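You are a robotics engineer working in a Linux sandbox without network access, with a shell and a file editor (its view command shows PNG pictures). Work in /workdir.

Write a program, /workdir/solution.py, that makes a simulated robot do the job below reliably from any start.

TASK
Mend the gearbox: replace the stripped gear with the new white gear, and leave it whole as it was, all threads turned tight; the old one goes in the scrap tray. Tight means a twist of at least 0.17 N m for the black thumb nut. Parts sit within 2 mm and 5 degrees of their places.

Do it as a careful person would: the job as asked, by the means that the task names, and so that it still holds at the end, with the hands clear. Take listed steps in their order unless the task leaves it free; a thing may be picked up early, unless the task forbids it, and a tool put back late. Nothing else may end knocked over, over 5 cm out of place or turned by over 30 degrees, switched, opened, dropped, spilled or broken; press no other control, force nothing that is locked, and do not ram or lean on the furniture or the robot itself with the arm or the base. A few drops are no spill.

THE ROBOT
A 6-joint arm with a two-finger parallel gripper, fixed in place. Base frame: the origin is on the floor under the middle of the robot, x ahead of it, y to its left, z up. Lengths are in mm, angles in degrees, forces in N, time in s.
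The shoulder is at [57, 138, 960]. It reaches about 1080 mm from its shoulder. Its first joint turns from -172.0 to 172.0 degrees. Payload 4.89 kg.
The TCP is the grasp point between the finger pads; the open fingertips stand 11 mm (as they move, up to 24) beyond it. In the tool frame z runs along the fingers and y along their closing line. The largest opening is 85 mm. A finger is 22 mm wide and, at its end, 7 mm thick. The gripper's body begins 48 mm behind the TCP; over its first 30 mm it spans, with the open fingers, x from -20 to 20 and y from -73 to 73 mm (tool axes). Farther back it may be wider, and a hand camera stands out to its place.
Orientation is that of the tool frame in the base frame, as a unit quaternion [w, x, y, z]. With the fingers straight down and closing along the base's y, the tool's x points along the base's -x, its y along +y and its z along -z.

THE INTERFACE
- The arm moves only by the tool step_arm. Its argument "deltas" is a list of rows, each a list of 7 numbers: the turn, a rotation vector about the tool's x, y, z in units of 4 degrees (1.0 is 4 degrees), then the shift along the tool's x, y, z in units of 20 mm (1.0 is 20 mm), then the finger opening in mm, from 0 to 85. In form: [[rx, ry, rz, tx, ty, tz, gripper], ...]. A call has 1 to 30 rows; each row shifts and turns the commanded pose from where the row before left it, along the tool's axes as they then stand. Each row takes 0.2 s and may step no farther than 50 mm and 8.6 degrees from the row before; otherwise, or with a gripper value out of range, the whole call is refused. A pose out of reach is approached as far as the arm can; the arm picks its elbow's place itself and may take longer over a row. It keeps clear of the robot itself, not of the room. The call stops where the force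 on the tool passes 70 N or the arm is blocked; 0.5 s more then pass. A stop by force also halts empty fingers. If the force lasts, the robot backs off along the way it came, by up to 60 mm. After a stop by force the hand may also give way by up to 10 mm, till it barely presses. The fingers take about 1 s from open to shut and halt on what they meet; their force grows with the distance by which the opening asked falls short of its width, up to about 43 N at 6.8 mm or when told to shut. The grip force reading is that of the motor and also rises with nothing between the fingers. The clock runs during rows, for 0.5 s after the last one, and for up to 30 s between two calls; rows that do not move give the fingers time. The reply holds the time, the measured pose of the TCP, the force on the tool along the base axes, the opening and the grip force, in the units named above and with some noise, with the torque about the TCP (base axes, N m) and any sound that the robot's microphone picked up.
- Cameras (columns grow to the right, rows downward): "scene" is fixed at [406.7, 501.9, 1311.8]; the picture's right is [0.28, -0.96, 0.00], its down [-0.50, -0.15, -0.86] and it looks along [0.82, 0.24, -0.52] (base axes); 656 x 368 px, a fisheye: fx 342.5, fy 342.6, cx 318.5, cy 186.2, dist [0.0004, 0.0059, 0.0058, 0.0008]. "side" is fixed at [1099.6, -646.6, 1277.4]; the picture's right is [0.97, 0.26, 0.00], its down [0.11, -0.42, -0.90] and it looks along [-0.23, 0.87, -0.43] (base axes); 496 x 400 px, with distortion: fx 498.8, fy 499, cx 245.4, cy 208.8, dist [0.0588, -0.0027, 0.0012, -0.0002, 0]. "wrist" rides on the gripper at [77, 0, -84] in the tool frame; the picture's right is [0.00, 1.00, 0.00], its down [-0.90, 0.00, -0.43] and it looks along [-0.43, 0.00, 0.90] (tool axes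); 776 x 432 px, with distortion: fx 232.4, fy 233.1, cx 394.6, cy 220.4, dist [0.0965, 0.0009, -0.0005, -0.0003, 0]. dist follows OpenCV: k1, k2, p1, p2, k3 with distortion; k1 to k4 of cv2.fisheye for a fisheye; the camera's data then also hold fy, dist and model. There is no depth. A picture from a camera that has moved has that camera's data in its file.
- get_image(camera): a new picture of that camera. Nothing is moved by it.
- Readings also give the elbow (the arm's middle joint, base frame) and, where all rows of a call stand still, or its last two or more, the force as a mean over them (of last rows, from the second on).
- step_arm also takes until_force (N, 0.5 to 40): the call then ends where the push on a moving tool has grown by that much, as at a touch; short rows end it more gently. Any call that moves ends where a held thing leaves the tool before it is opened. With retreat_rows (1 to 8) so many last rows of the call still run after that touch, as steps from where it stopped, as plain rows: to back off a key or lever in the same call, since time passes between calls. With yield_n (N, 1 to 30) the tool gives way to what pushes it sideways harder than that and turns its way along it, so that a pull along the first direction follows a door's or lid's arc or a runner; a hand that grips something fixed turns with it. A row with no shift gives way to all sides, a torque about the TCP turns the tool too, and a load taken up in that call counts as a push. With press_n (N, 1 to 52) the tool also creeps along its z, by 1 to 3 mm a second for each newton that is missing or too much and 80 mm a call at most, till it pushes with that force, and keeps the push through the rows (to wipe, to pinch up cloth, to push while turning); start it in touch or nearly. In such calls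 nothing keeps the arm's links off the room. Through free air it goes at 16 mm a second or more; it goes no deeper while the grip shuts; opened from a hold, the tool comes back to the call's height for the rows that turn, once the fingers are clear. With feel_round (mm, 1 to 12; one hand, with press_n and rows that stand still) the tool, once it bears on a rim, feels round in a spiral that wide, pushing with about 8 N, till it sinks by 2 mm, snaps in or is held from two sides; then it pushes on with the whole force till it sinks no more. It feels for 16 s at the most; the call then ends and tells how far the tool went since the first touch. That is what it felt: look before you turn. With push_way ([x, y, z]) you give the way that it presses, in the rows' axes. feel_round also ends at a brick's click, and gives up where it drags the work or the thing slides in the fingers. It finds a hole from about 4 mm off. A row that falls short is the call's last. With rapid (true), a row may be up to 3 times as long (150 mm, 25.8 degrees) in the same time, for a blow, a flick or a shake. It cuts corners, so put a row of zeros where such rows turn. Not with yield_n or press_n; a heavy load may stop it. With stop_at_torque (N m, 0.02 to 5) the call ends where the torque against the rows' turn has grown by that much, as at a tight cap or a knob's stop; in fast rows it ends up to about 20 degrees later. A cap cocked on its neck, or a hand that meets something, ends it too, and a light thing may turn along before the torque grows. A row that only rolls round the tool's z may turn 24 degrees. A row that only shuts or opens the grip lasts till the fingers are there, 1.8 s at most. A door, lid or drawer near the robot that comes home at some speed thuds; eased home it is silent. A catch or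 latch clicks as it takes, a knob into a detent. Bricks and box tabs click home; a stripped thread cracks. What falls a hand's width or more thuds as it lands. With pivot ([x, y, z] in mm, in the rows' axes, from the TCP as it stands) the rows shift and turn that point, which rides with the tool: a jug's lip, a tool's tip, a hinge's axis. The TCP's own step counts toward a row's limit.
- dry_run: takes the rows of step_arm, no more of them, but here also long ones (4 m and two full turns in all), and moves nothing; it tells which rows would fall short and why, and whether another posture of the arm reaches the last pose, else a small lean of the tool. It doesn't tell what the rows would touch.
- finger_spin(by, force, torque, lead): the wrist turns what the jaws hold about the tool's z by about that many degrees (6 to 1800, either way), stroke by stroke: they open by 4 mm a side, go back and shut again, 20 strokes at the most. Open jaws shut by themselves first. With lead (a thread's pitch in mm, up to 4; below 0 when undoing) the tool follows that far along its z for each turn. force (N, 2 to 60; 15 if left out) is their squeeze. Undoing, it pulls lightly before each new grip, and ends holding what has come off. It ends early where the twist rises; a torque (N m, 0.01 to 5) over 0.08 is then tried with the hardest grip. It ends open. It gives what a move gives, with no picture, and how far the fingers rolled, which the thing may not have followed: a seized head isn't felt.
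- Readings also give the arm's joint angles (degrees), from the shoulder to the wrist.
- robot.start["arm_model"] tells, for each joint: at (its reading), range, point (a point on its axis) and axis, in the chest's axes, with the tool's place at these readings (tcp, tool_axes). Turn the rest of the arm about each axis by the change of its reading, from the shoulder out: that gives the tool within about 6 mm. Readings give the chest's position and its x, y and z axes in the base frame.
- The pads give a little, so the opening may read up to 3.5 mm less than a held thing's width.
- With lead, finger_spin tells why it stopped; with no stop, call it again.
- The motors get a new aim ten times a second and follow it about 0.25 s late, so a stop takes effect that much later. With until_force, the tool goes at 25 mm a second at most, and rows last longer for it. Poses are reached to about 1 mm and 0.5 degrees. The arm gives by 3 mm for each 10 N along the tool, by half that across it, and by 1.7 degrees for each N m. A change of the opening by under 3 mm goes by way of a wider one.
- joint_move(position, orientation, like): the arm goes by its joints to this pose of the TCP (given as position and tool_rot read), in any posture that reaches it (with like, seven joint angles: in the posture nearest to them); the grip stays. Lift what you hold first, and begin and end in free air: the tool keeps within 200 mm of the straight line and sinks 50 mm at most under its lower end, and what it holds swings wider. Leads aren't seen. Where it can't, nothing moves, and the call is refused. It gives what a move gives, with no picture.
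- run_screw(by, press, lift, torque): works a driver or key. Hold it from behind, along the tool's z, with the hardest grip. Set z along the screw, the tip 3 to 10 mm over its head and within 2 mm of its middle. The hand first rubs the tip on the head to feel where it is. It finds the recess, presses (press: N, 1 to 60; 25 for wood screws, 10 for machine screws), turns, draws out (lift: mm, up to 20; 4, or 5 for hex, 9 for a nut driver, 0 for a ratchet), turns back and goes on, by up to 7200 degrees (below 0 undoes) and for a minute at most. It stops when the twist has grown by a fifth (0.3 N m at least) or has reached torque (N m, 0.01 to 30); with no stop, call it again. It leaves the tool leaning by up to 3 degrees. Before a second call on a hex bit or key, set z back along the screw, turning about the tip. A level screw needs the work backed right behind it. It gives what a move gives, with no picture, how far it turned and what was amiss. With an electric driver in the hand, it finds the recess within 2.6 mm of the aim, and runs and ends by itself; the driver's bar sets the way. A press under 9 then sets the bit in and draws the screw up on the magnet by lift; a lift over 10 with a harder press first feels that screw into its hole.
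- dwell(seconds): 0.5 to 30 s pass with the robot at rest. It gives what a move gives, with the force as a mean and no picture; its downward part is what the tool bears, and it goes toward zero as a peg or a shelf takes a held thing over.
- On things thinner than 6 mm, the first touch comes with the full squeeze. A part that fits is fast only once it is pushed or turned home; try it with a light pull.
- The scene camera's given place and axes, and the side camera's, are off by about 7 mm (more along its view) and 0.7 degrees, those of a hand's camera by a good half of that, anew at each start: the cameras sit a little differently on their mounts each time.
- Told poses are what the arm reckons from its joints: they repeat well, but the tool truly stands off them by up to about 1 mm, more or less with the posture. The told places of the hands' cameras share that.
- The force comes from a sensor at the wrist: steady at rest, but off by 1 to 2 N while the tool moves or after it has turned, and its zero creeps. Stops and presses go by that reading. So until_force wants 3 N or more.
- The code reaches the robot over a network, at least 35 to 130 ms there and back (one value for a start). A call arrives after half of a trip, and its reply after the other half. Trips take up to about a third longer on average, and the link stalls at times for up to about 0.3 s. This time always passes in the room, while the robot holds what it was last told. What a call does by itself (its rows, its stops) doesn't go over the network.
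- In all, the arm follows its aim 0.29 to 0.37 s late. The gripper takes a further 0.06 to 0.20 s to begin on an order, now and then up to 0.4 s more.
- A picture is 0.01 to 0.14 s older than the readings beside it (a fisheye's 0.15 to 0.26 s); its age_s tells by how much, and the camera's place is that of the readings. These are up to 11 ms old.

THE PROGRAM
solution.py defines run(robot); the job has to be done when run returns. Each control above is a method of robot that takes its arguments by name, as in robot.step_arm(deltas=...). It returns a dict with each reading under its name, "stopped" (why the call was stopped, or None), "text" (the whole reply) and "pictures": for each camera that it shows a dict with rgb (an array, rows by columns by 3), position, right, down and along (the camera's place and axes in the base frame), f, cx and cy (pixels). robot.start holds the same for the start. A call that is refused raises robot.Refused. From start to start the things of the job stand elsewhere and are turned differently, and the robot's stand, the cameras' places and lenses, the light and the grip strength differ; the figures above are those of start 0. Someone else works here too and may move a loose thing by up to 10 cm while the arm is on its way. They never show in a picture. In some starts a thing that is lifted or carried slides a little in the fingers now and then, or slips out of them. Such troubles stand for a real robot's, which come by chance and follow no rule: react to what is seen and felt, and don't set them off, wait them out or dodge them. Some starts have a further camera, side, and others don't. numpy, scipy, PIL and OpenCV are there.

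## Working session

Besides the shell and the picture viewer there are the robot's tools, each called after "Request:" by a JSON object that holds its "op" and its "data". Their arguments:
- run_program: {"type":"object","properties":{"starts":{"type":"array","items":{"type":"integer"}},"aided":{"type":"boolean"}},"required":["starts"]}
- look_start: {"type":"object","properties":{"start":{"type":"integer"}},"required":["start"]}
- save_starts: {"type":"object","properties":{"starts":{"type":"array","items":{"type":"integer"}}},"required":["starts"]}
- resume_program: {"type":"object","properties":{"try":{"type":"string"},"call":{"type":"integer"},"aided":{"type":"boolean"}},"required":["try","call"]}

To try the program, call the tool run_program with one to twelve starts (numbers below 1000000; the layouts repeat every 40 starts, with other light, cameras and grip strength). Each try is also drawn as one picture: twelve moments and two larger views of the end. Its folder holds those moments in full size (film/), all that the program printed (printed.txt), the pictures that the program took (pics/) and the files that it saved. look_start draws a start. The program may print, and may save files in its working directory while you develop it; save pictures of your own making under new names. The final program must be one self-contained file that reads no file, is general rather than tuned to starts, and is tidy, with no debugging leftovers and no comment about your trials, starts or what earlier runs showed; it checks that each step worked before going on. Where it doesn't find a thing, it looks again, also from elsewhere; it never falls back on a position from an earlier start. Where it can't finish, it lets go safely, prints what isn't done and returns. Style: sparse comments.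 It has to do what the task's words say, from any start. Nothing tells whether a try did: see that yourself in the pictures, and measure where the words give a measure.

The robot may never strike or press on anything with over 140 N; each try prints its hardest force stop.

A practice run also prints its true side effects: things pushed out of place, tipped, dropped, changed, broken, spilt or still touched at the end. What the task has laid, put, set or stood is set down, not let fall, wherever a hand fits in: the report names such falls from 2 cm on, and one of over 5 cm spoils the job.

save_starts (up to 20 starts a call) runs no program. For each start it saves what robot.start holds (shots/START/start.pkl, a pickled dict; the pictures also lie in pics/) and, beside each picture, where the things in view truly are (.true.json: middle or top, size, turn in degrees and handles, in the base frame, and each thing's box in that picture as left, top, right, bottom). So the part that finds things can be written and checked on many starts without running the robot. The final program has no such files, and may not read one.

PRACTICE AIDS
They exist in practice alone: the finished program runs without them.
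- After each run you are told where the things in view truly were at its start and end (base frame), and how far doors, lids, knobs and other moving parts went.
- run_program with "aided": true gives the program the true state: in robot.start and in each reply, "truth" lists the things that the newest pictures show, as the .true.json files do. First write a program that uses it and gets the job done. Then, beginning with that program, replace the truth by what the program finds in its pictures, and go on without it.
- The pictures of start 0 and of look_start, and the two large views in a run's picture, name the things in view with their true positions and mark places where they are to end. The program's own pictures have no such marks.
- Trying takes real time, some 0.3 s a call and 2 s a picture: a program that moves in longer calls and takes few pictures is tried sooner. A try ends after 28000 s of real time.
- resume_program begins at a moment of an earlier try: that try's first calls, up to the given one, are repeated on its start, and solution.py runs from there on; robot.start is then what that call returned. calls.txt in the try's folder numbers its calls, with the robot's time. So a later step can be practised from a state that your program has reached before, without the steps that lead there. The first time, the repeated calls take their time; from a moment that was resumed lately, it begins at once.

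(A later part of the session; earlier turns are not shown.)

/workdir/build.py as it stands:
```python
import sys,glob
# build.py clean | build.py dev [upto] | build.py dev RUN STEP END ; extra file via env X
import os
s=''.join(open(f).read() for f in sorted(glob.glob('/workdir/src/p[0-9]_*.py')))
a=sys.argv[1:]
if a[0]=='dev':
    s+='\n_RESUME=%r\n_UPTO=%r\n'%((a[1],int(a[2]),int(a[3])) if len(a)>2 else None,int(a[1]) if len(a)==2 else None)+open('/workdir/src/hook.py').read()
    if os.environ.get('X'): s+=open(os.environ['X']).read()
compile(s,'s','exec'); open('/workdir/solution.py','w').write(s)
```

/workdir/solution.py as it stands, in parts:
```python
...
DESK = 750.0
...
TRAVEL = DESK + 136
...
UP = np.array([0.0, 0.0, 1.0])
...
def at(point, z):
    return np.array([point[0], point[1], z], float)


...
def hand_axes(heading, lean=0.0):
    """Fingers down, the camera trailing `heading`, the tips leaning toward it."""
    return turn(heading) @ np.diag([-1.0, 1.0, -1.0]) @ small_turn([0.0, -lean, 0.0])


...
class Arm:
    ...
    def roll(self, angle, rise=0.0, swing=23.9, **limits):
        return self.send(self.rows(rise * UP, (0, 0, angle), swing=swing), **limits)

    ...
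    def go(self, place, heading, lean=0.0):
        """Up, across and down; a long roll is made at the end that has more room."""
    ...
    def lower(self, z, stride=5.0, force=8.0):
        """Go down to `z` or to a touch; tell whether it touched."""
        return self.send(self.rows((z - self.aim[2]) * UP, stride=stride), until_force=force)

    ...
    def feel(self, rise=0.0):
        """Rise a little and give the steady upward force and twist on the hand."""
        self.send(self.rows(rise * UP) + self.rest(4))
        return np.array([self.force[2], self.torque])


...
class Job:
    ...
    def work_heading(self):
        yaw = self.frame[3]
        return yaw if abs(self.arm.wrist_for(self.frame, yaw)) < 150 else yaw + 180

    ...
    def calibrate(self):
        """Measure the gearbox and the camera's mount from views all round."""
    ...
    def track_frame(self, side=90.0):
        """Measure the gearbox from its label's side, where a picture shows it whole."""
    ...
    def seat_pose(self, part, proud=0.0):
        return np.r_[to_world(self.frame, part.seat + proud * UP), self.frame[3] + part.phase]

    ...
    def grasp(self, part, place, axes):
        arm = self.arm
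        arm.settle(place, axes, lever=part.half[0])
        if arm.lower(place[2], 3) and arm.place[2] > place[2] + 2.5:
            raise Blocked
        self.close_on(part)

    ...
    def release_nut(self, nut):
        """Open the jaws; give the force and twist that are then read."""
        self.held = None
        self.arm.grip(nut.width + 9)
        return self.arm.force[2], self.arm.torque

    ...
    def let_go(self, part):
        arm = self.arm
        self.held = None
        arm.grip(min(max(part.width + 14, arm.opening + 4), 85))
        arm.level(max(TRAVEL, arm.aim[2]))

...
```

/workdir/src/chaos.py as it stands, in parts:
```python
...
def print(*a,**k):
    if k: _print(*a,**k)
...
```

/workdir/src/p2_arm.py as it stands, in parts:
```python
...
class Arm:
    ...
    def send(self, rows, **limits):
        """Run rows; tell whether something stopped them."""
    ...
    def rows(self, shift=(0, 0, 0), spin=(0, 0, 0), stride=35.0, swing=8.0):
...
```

View /tmp/a125.png

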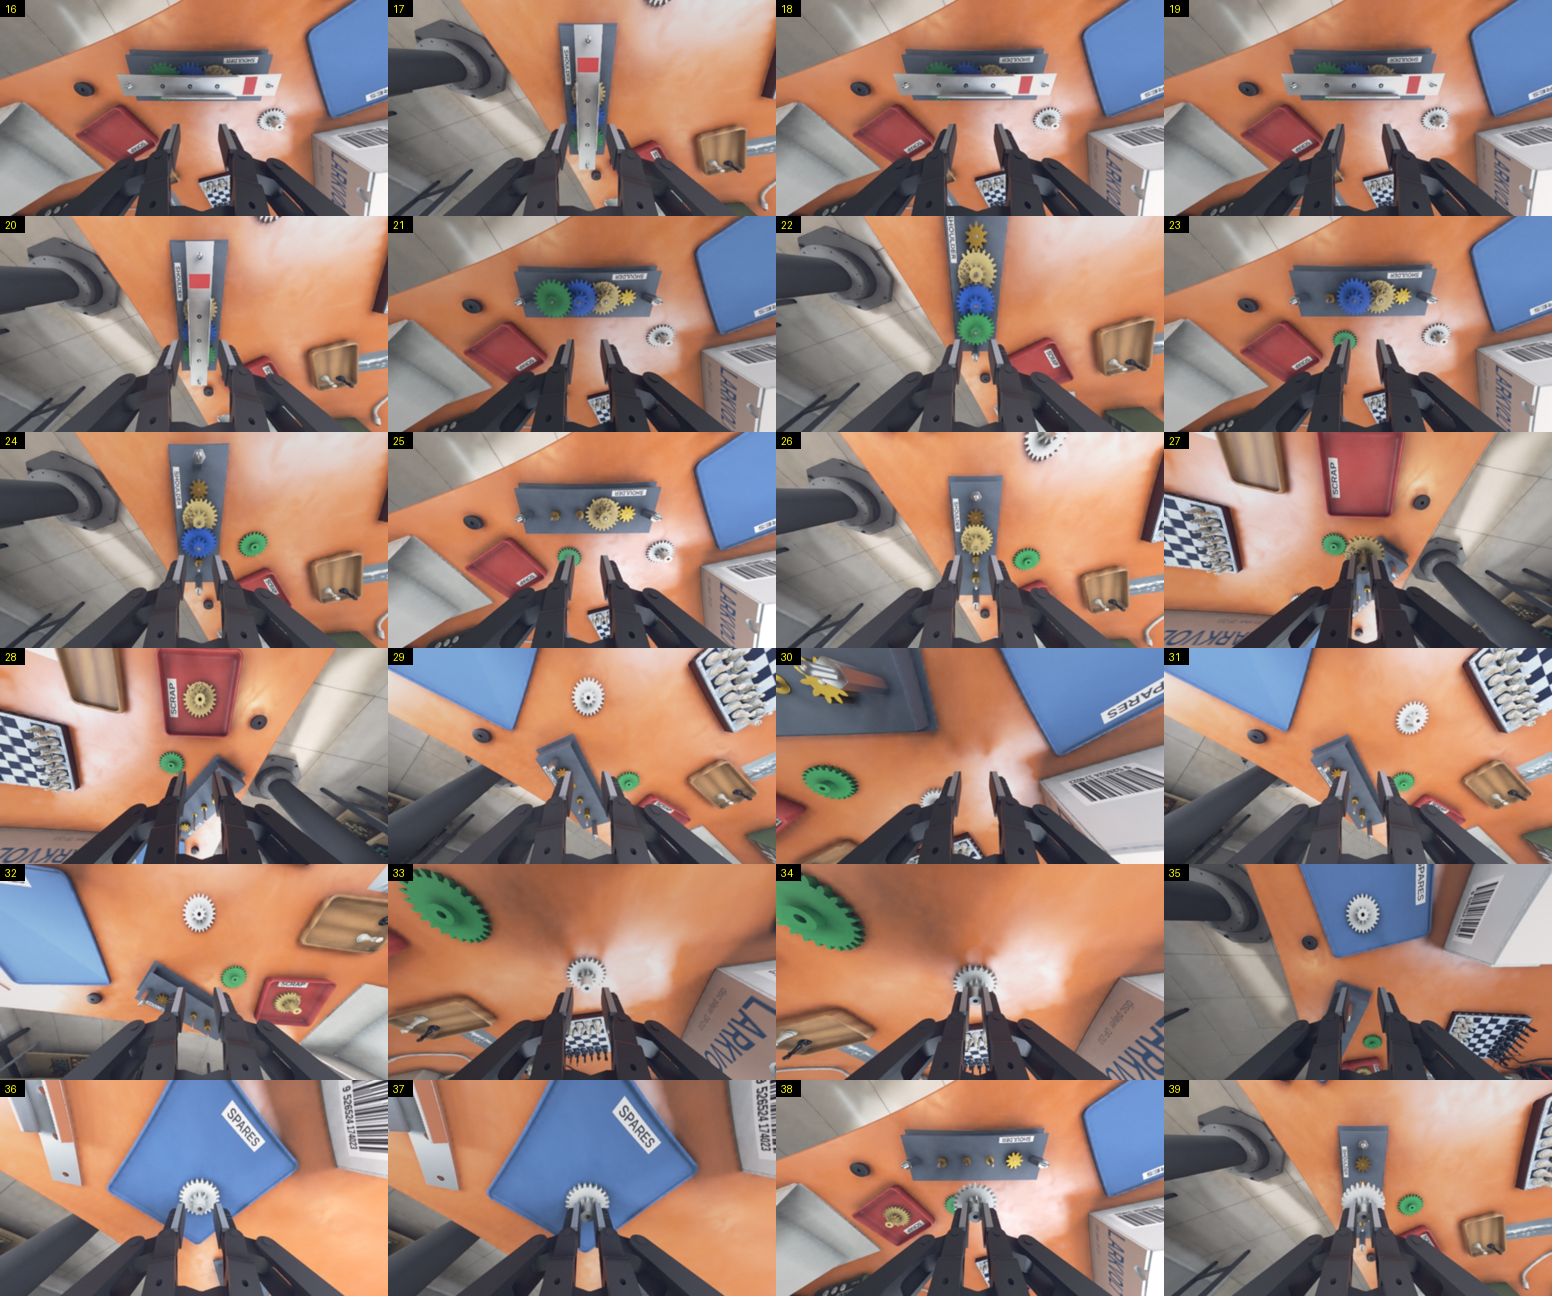

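View /tmp/a133.png

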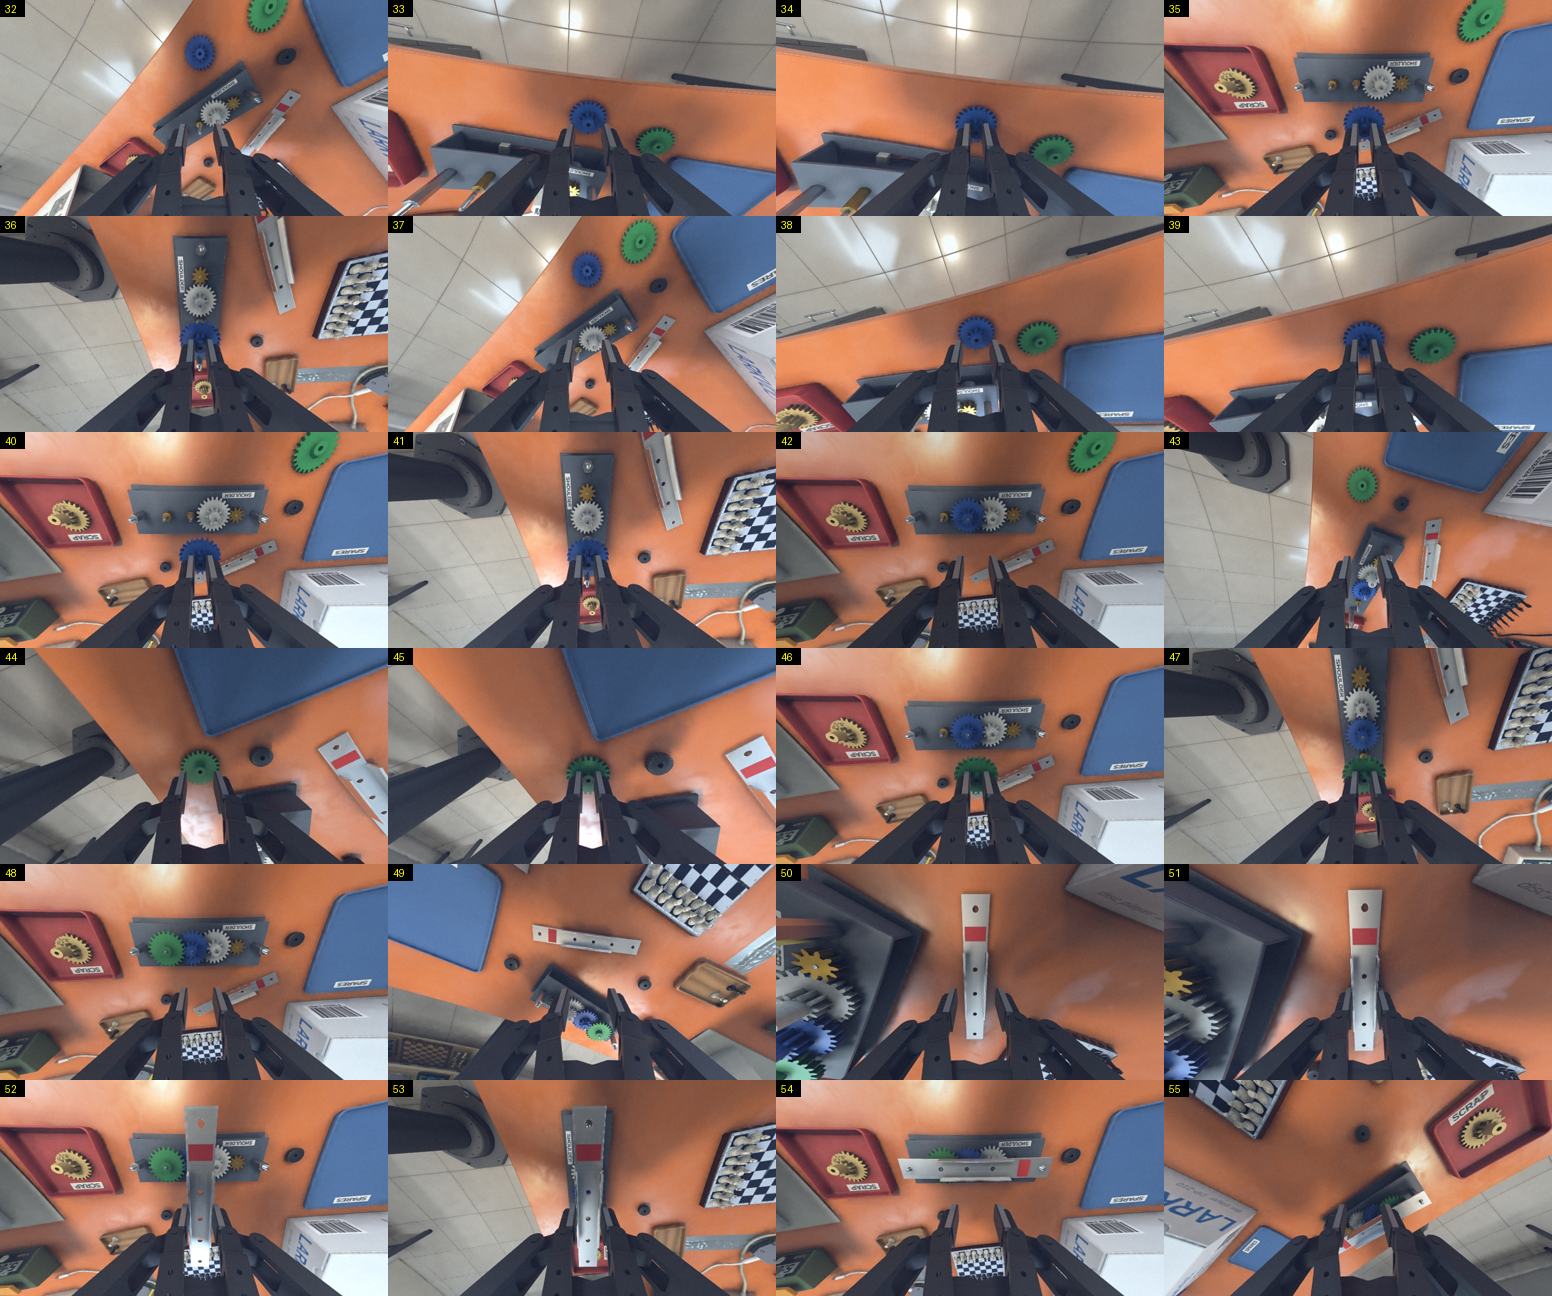

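View /tmp/b133.png

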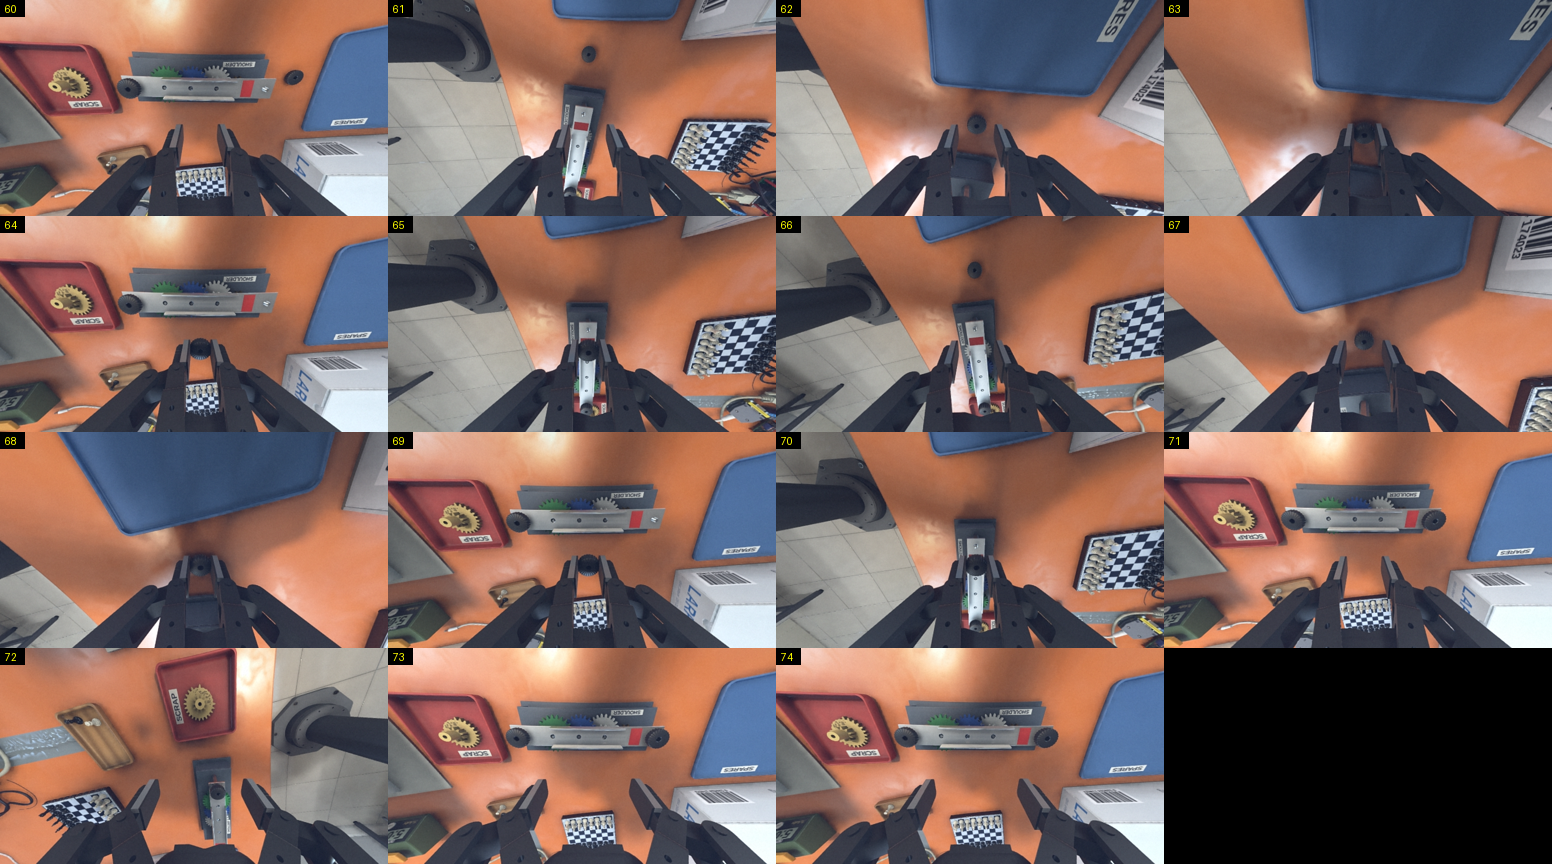

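View /tmp/a132.png

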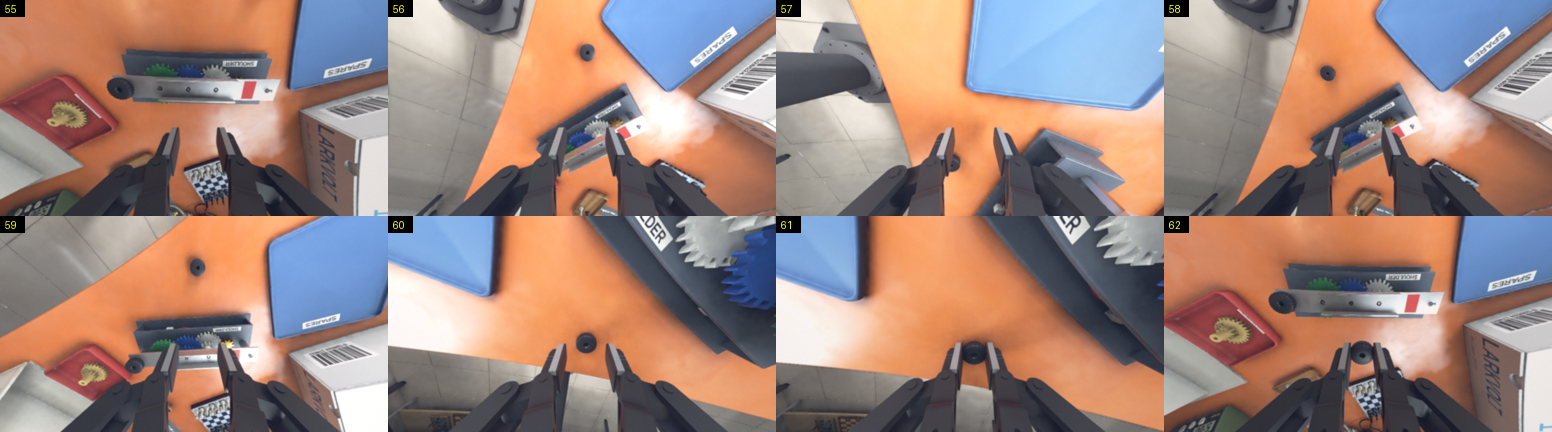

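```bash
cd /workdir
cat final_candidate_5.py > solution.py; cat >> solution.py <<'E'


def run(robot):
    job = Job(robot); arm = job.arm
    job.frame = np.array([749.0, 362.0, DESK, -31.0]); arm.open_space = job.frame
    job.calibrate()
    for nut in job.nuts:
        arm.jaws = nut.width + 14.0
        job.track_frame()
        heading, pose = job.work_heading(), job.seat_pose(nut)
        arm.go(at(pose, TRAVEL - 14), heading)
        arm.lower(pose[2] + nut.grip + 18)
        zero = arm.feel()[1]
        job.grasp(nut, pose[:3] + nut.grip * UP, hand_axes(heading))
        log = [round(arm.torque - zero, 3)]
        for _ in range(12):
            arm.roll(1)
            log.append(round(arm.torque - zero, 3))
            if min(log[-2:]) > 0.19:
                break
        loaded = arm.feel()[1]
        job.release_nut(nut)
        print(nut.name, log, 'held', round(loaded - arm.feel()[1], 3))
        job.let_go(nut)
E
```

```text
(no output)
```

Request:
{"op": "resume_program", "data": {"try": "054_start131", "call": 613}}

```text
start 131: the program ran to its end; ended at 1074 s after 50 calls; force stops 0; side effects: none; picture: runs/055_start131/film.png
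truly, at the start (base frame, mm): gearbox frame middle [749.0, 361.0, 788.0], turned -31.0 degrees; gearbox cover middle [749.0, 361.0, 824.0], turned -31.0 degrees; white gear middle [541.0, 498.0, 768.0], turned -158.0 degrees; blue gear middle [759.0, 356.0, 805.0], turned -31.0 degrees; green gear middle [788.0, 338.0, 809.0], turned -31.0 degrees; black thumb nut middle [676.0, 405.0, 826.0], turned -31.0 degrees; black thumb nut middle [822.0, 318.0, 826.0], turned -31.0 degrees; stripped gear middle [730.0, 375.0, 801.0], turned -31.0 degrees; tray scrap top [837.0, 164.0, 754.0], turned -51.0 degrees; spares tray middle [566.0, 518.0, 754.0], turned -41.0 degrees
truly, at the end (base frame, mm): gearbox frame middle [749.0, 362.0, 788.0], turned -31.0 degrees; gearbox cover middle [748.0, 362.0, 824.0], turned -31.0 degrees; white gear middle [729.0, 374.0, 801.0], turned 149.0 degrees; blue gear middle [758.0, 357.0, 805.0], turned -33.0 degrees; green gear middle [788.0, 339.0, 809.0], turned -167.0 degrees; black thumb nut middle [676.0, 406.0, 826.0], turned 114.0 degrees; black thumb nut middle [821.0, 318.0, 826.0], turned -49.0 degrees; stripped gear middle [837.0, 165.0, 768.0], turned -15.0 degrees; tray scrap top [837.0, 164.0, 754.0], turned -51.0 degrees; white rook middle [919.0, 419.0, 770.0], turned -53.0 degrees; white knight middle [908.0, 429.0, 770.0], turned 49.0 degrees; wooden piece tray middle [952.0, 295.0, 757.0], turned -41.0 degrees; white bishop middle [897.0, 440.0, 771.0], turned -19.0 degrees; white king middle [886.0, 451.0, 773.0], turned -45.0 degrees; white queen middle [875.0, 463.0, 772.0], turned -33.0 degrees; white pawn middle [930.0, 429.0, 768.0], turned -17.0 degrees
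truly, parts that move: carton lid turns from 0 (shut) to 150 (open) degrees: -0 at the start, -0 to -0 on the way, -0 at the end
left thumb nut [np.float64(-0.01), np.float64(0.22), np.float64(0.23)] held 0.08
right thumb nut [np.float64(-0.02), np.float64(0.24), np.float64(0.26)] held 0.03
```

```bash
cd /workdir && ls -d runs/04[0-9]_*/state10.pkl | tail -5; for f in $(ls runs/040_*/log.txt | head -4); do echo $f $(grep "STEP 10" $f); done
cat > /tmp/x_off.py <<'E'

_grasp = Job.grasp
_once = []
def _grasp2(s, part, place, axes):
    if part is s.cover and not part.seated and not _once:
        _once.append(1)
        place = place + 42 * axes[:, 0]
        s.arm.send(s.arm.rows(42 * axes[:, 0], stride=15))
    return _grasp(s, part, place, axes)
Job.grasp = _grasp2
E
```

```text
runs/049_start90012/state10.pklls: cannot access 'runs/040_*/log.txt': No such file or directory
```

```bash
cd /workdir && grep "STEP" runs/049_start90012/log.txt; wc -l runs/049_start90012/calls.txt; head -3 runs/049_start90012/calls.txt; ls runs/*/state10.pkl | tail
```

```text
0 0 STEP 0
26 38 STEP 1
80 168 STEP 2
134 298 STEP 3
153 331 STEP 4
168 360 STEP 5
185 390 STEP 6
208 429 STEP 7
238 475 STEP 8
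274 526 STEP 9
322 594 STEP 10
356 645 STEP 11
437 787 STEP 12
537 950 STEP 13
544 runs/049_start90012/calls.txt
1 3.1 s step_arm
2 3.3 s get_image
3 6.8 s step_arm
runs/039_start106/state10.pkl
runs/039_start107/state10.pkl
runs/039_start96/state10.pkl
runs/039_start97/state10.pkl
runs/039_start98/state10.pkl
runs/039_start99/state10.pkl
runs/049_start90012/state10.pkl
runs/050_start105/state10.pkl
runs/050_start61/state10.pkl
runs/050_start90012/state10.pkl
```

```bash
cd /workdir && X=/tmp/x_off.py python build.py dev 049_start90012 10 11 && tail -12 solution.py
```

```text
    cv2.setNumThreads(1)
    _run(_Robot(robot)); print('end', _S['n'], _S['t'])

_grasp = Job.grasp
_once = []
def _grasp2(s, part, place, axes):
    if part is s.cover and not part.seated and not _once:
        _once.append(1)
        place = place + 42 * axes[:, 0]
        s.arm.send(s.arm.rows(42 * axes[:, 0], stride=15))
    return _grasp(s, part, place, axes)
Job.grasp = _grasp2
```

Request:
{"op": "resume_program", "data": {"try": "049_start90012", "call": 322}}

```text
start 90012: the program ran to its end; ended at 643 s after 32 calls; force stops 0; side effects: none; picture: runs/056_start90012/film.png
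truly, at the start (base frame, mm): gearbox frame middle [591.0, 456.0, 788.0], turned -70.0 degrees; gearbox cover middle [591.0, 456.0, 824.0], turned -70.0 degrees; white gear middle [485.0, 607.0, 768.0], turned 125.0 degrees; blue gear middle [595.0, 446.0, 805.0], turned -70.0 degrees; green gear middle [607.0, 413.0, 809.0], turned -70.0 degrees; black thumb nut middle [562.0, 536.0, 826.0], turned -70.0 degrees; black thumb nut middle [621.0, 376.0, 826.0], turned -70.0 degrees; stripped gear middle [585.0, 479.0, 801.0], turned -70.0 degrees; tray scrap top [738.0, 270.0, 754.0], turned 48.0 degrees; spares tray middle [443.0, 624.0, 754.0], turned -54.0 degrees
truly, at the end (base frame, mm): gearbox frame middle [591.0, 456.0, 788.0], turned -70.0 degrees; gearbox cover middle [591.0, 456.0, 824.0], turned -70.0 degrees; white gear middle [583.0, 478.0, 801.0], turned -25.0 degrees; blue gear middle [595.0, 446.0, 805.0], turned -73.0 degrees; green gear middle [607.0, 413.0, 809.0], turned 172.0 degrees; black thumb nut middle [454.0, 482.0, 756.0], turned -169.0 degrees; black thumb nut middle [729.0, 437.0, 756.0], turned -139.0 degrees; stripped gear middle [737.0, 271.0, 768.0], turned 16.0 degrees; tray scrap top [738.0, 270.0, 754.0], turned 48.0 degrees; white knight middle [747.0, 589.0, 770.0], turned 59.0 degrees; white rook middle [737.0, 601.0, 770.0], turned -16.0 degrees; white bishop middle [759.0, 579.0, 771.0], turned -16.0 degrees; white queen middle [769.0, 569.0, 772.0], turned -33.0 degrees; white king middle [780.0, 557.0, 773.0], turned -45.0 degrees; white bishop middle [791.0, 546.0, 771.0], turned -19.0 degrees; white knight middle [802.0, 535.0, 770.0], turned 49.0 degrees
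truly, parts that move: carton lid turns from 0 (shut) to 150 (open) degrees: -0 at the start, -0 to -0 on the way, -0 at the end; clock lever turns from -4 (shut) to 4 (open) degrees: 3.5 at the start, 3.5 to 3.5 on the way, 3.5 at the end
end 32 642.7
```

```bash
cd /workdir && cut -c1-170 runs/056_start90012/log.txt; ls runs/056_start90012 runs/056_start90012/pics | head -60; tail -12 runs/056_start90012/solution.py
```

```text
0 0 STEP 10
0 0 > transfer cover fit_part
0 0 > pick_up cover
0 0 > search cover f [298.27 693.65 750.2  260.11] 40
1 598       . go 13 (333.40 674.10 886.00) q6 87.40 F [0.8, -1.15, -0.46] T [0.23, 0.05, -0.08] o 42.10 0.00  
2 598   = fit (v2) S164 [298.27 693.65 752.   260.  ] -> ([297.86 693.07 752.   260.13] 0.83)
2 598   = fit (v2) S164 [310.27 690.65 752.   270.  ] -> ([307.65 691.62 752.   266.83] 0.50)
2 598   = search cover f [298.27 693.65 750.2  260.11] -> (v2 [297.86 693.07 752.   260.13])
3 600       . go 7 (298.10 693.30 872.40) q6 160.60 F [-0.7, 0.5, 0.1] T [-0.11, -0.09, 0.08] o 42.10 0.10  
4 604       . lower 16 (298.40 693.40 794.60) q6 160.50 F [-0.1, -0.1, 0.4] T [0.05, -0.05, -0.02] o 42.10 0.00  
5 605       . settle 2 (297.90 692.70 795.00) q6 160.50 F [0.0, 1.0, -0.6] T [-0.12, -0.04, -0.03] o 42.10 0.00  
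6 606       . settle 2 (298.30 693.50 794.70) q6 160.60 F [-0.1, 1.2, -0.4] T [-0.15, -0.05, -0.05] o 42.10 0.00  
7 608       . settle 2 (297.90 692.50 794.70) q6 160.00 F [-0.1, 0.3, -0.3] T [-0.03, -0.04, -0.05] o 42.10 0.10  
8 609       . settle 2 (297.20 693.70 794.70) q6 160.60 F [-0.4, 0.0, -0.4] T [0.02, -0.09, -0.05] o 42.10 0.10  
9 610       . settle 2 (298.30 693.50 794.70) q6 160.60 F [0.4, 0.3, -0.2] T [-0.04, 0.03, -0.05] o 42.10 0.10  
10 610   = fit (v2 v10) S164 [297.86 693.07 752.   260.13] -> ([297.99 693.37 749.43 260.27] 0.95)
11 612       . _grasp2 3 (305.40 734.60 795.30) q6 161.60 F [-0.4, 0.2, -0.5] T [-0.02, -0.08, -0.05] o 42.10 0.00  
12 614       . lower 7 (305.30 734.50 776.50) q6 161.60 F [0.3, 0.4, 0.1] T [-0.06, 0.05, 0.01] o 42.10 0.00  
13 615       . grip 1 (305.20 734.50 776.60) q6 161.60 F [0.21, 0.18, 0.32] T [-0.1, 0.1, 0.03] o 26.10 44.90  
14 615   = fit (v14) S164 [297.9  693.38 749.71 260.27] -> ([297.64 693.19 749.71 260.33] 0.89)
14 615   = fit (v14) S164 [297.9  693.38 746.71 260.27] -> ([297.15 691.3  746.71 260.17] 0.55)
14 615   = fit (v14) S164 [297.9  693.38 752.71 260.27] -> ([298.31 694.39 752.71 260.52] 0.68)
14 615   = fit (v14) S164 [297.9  693.38 743.71 260.27] -> ([296.99 690.8  743.71 259.9 ] 0.39)
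14 615   = fit (v14) S164 [297.9  693.38 755.71 260.27] -> ([297.4  695.53 755.71 260.  ] 0.47)
14 615   = fit (v14) S164 [297.9  693.38 740.71 260.27] -> ([298.08 690.9  740.71 260.55] 0.26)
14 615   = measure_held cover v14 [297.99 693.37 749.71 260.27] -> [297.64 693.19 749.71 260.33]
15 617       . level 5 (305.00 734.00 886.30) q6 161.60 F [-0.5, -0.2, -0.8] T [0.06, -0.06, 0.0] o 26.10 44.30  
15 617 > fit_part cover
16 621       . go 16 (626.30 470.00 885.50) q6 9.10 F [3.65, -3.24, -1.42] T [0.64, 0.59, -0.16] o 26.10 44.30  
17 621   = fit (v17) S168 [590.5  456.75 750.   290.22] -> ([591.01 456.7  750.26 290.18] 1.00)
17 621   = track_frame -> v17
18 624       . go 8 (591.10 456.30 885.90) q6 99.60 F [1.37, -0.26, -0.67] T [0.14, 0.13, -0.03] o 26.10 44.90  
19 624   = fit (v19) S164 [605.33 417.   858.7  290.26] -> ([605.35 416.87 858.7  290.33] 0.87)
19 624   = fit (v19) S164 [605.33 417.   855.7  290.26] -> ([605.87 415.51 855.7  290.45] 0.55)
19 624   = fit (v19) S164 [605.33 417.   861.7  290.26] -> ([604.51 417.89 861.7  289.86] 0.61)
19 624   = fit (v19) S164 [605.33 417.   852.7  290.26] -> ([606.45 413.94 852.7  290.07] 0.47)
19 624   = fit (v19) S164 [605.33 417.   864.7  290.26] -> ([603.52 418.9  864.7  289.51] 0.53)
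19 624   = fit (v19) S164 [605.33 417.   849.7  290.26] -> ([606.76 413.32 849.7  289.84] 0.34)
19 624   = measure_held cover v19 [605.12 416.92 858.7  290.26] -> [605.35 416.87 858.7  290.33]
19 624   = frame_stands v19 -> True
19 624   = bring_over cover -> 289.87
20 626       . lower 6 (591.00 456.20 855.50) q6 99.50 F [0.0, -0.2, 0.1] T [0.07, -0.01, 0.0] o 26.10 45.20  
21 627       . settle 2 (579.70 488.40 855.40) q6 102.80 F [-0.5, -1.0, 0.4] T [0.17, -0.08, 0.0] o 26.10 44.80  
22 628       . settle 2 (577.50 494.70 855.40) q6 103.30 F [-0.1, -0.4, -0.4] T [0.06, -0.01, 0.0] o 26.10 44.60  
23 630       . settle 2 (577.10 495.80 855.30) q6 103.00 F [0.2, -1.2, -0.1] T [0.18, 0.03, 0.01] o 26.10 44.90  
24 631       . settle 2 (576.90 495.80 856.10) q6 103.00 F [0.4, 0.0, -0.1] T [0.02, 0.06, 0.01] o 26.10 44.50  
25 632       . settle 2 (577.10 495.80 856.10) q6 103.40 F [-0.2, -0.3, 0.0] T [0.08, -0.03, 0.04] o 26.10 44.40  
26 634       . lower 8 (576.70 495.70 847.90) q6 103.40 F [0.2, 0.2, 0.1] T [-0.02, 0.07, -0.01] o 26.10 44.70  
26 634 > push_home cover [591.01 456.7  817.  ] 289.87
27 636       . lower 7 (576.70 495.80 843.60) q6 103.50 F [0.9, 0.0, -0.1] T [0.04, 0.08, 0.01] o 26.10 45.20 row 7: the force on the tool changed by as much a 
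27 636   = push_home cover [591.01 456.7  817.  ] 289.87 -> True
28 638       . grip 1 (576.70 495.80 843.60) q6 103.50 F [0.18, -0.26, -0.17] T [0.08, 0.03, 0.02] o 39.80 0.10  
29 639       . level 2 (576.60 495.80 885.80) q6 103.50 F [0.0, 0.3, -0.6] T [-0.04, -0.01, 0.01] o 39.80 0.00  
30 641       . go 8 (626.60 470.00 885.90) q6 9.00 F [2.69, -2.72, -1.01] T [0.52, 0.38, -0.14] o 39.80 0.00  
31 641   = fit (v31) S168 [591.01 456.7  750.   290.18] -> ([591.   456.3  750.39 290.21] 0.93)
31 641   = track_frame 90.00 -> v31
31 641   = fit (v31) S164 [591.   456.3  817.   290.21] -> ([591.09 456.11 816.69 289.85] 0.97)
31 641   = fit (v31) S164 [591.   456.3  820.5  290.21] -> ([591.05 456.13 816.85 289.83] 0.99)
31 641   = is_home cover -> True
31 641   = fit_part cover -> True
32 643       . level 2 (627.20 469.70 915.40) q6 9.00 F [2.5, -3.3, -1.0] T [0.6, 0.3, -0.15] o 39.80 0.10  
runs/056_start90012:
calls.txt
film
film.png
log.txt
pics
printed.txt
solution.py
state10.pkl
v10.pkl
v14.pkl
v17.pkl
v19.pkl
v2.pkl
v31.pkl

runs/056_start90012/pics:
369_wrist.json
369_wrist.png
372_wrist.json
372_wrist.png
380_wrist.json
380_wrist.png
384_wrist.json
384_wrist.png
387_wrist.json
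387_wrist.png
389_wrist.json
389_wrist.png
402_wrist.json
402_wrist.png
    cv2.setNumThreads(1)
    _run(_Robot(robot)); print('end', _S['n'], _S['t'])

_grasp = Job.grasp
_once = []
def _grasp2(s, part, place, axes):
    if part is s.cover and not part.seated and not _once:
        _once.append(1)
        place = place + 42 * axes[:, 0]
        s.arm.send(s.arm.rows(42 * axes[:, 0], stride=15))
    return _grasp(s, part, place, axes)
Job.grasp = _grasp2
```

```bash
cd /workdir && cat >> /tmp/x_off.py <<'E'
_mh = Job.measure_held
def _mh2(s, part, view, pose):
    if _once == [1]:
        _once.append(2)
        pose = pose + np.r_[42 * s.arm.axes[:2, 0], 0, 0]
    return _mh(s, part, view, pose)
Job.measure_held = _mh2
E
X=/tmp/x_off.py python build.py dev 049_start90012 10 11
```

```text
(no output)
```

Request:
{"op": "resume_program", "data": {"try": "049_start90012", "call": 322}}

```text
start 90012: the program ran to its end; ended at 680 s after 59 calls; force stops 0; side effects: none; picture: runs/057_start90012/film.png
truly, at the start (base frame, mm): gearbox frame middle [591.0, 456.0, 788.0], turned -70.0 degrees; gearbox cover middle [591.0, 456.0, 824.0], turned -70.0 degrees; white gear middle [485.0, 607.0, 768.0], turned 125.0 degrees; blue gear middle [595.0, 446.0, 805.0], turned -70.0 degrees; green gear middle [607.0, 413.0, 809.0], turned -70.0 degrees; black thumb nut middle [562.0, 536.0, 826.0], turned -70.0 degrees; black thumb nut middle [621.0, 376.0, 826.0], turned -70.0 degrees; stripped gear middle [585.0, 479.0, 801.0], turned -70.0 degrees; tray scrap top [738.0, 270.0, 754.0], turned 48.0 degrees; spares tray middle [443.0, 624.0, 754.0], turned -54.0 degrees
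truly, at the end (base frame, mm): gearbox frame middle [591.0, 456.0, 788.0], turned -70.0 degrees; gearbox cover middle [591.0, 456.0, 824.0], turned -70.0 degrees; white gear middle [583.0, 478.0, 801.0], turned -25.0 degrees; blue gear middle [595.0, 446.0, 805.0], turned -73.0 degrees; green gear middle [607.0, 413.0, 809.0], turned 172.0 degrees; black thumb nut middle [454.0, 482.0, 756.0], turned -169.0 degrees; black thumb nut middle [729.0, 437.0, 756.0], turned -139.0 degrees; stripped gear middle [737.0, 271.0, 768.0], turned 16.0 degrees; tray scrap top [738.0, 270.0, 754.0], turned 48.0 degrees; white knight middle [747.0, 589.0, 770.0], turned 59.0 degrees; white rook middle [737.0, 601.0, 770.0], turned -16.0 degrees; white bishop middle [759.0, 579.0, 771.0], turned -16.0 degrees; white queen middle [769.0, 569.0, 772.0], turned -33.0 degrees; white king middle [780.0, 557.0, 773.0], turned -45.0 degrees; white bishop middle [791.0, 546.0, 771.0], turned -19.0 degrees; white knight middle [802.0, 535.0, 770.0], turned 49.0 degrees
truly, parts that move: carton lid turns from 0 (shut) to 150 (open) degrees: -0 at the start, -0 to -0 on the way, -0 at the end
17 Lost @pick_up:1190 (cover)
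end 59 679.8
```

```bash
cd /workdir && python build.py clean && cmp solution.py final_candidate_5.py && echo restored
```

```text
restored
```

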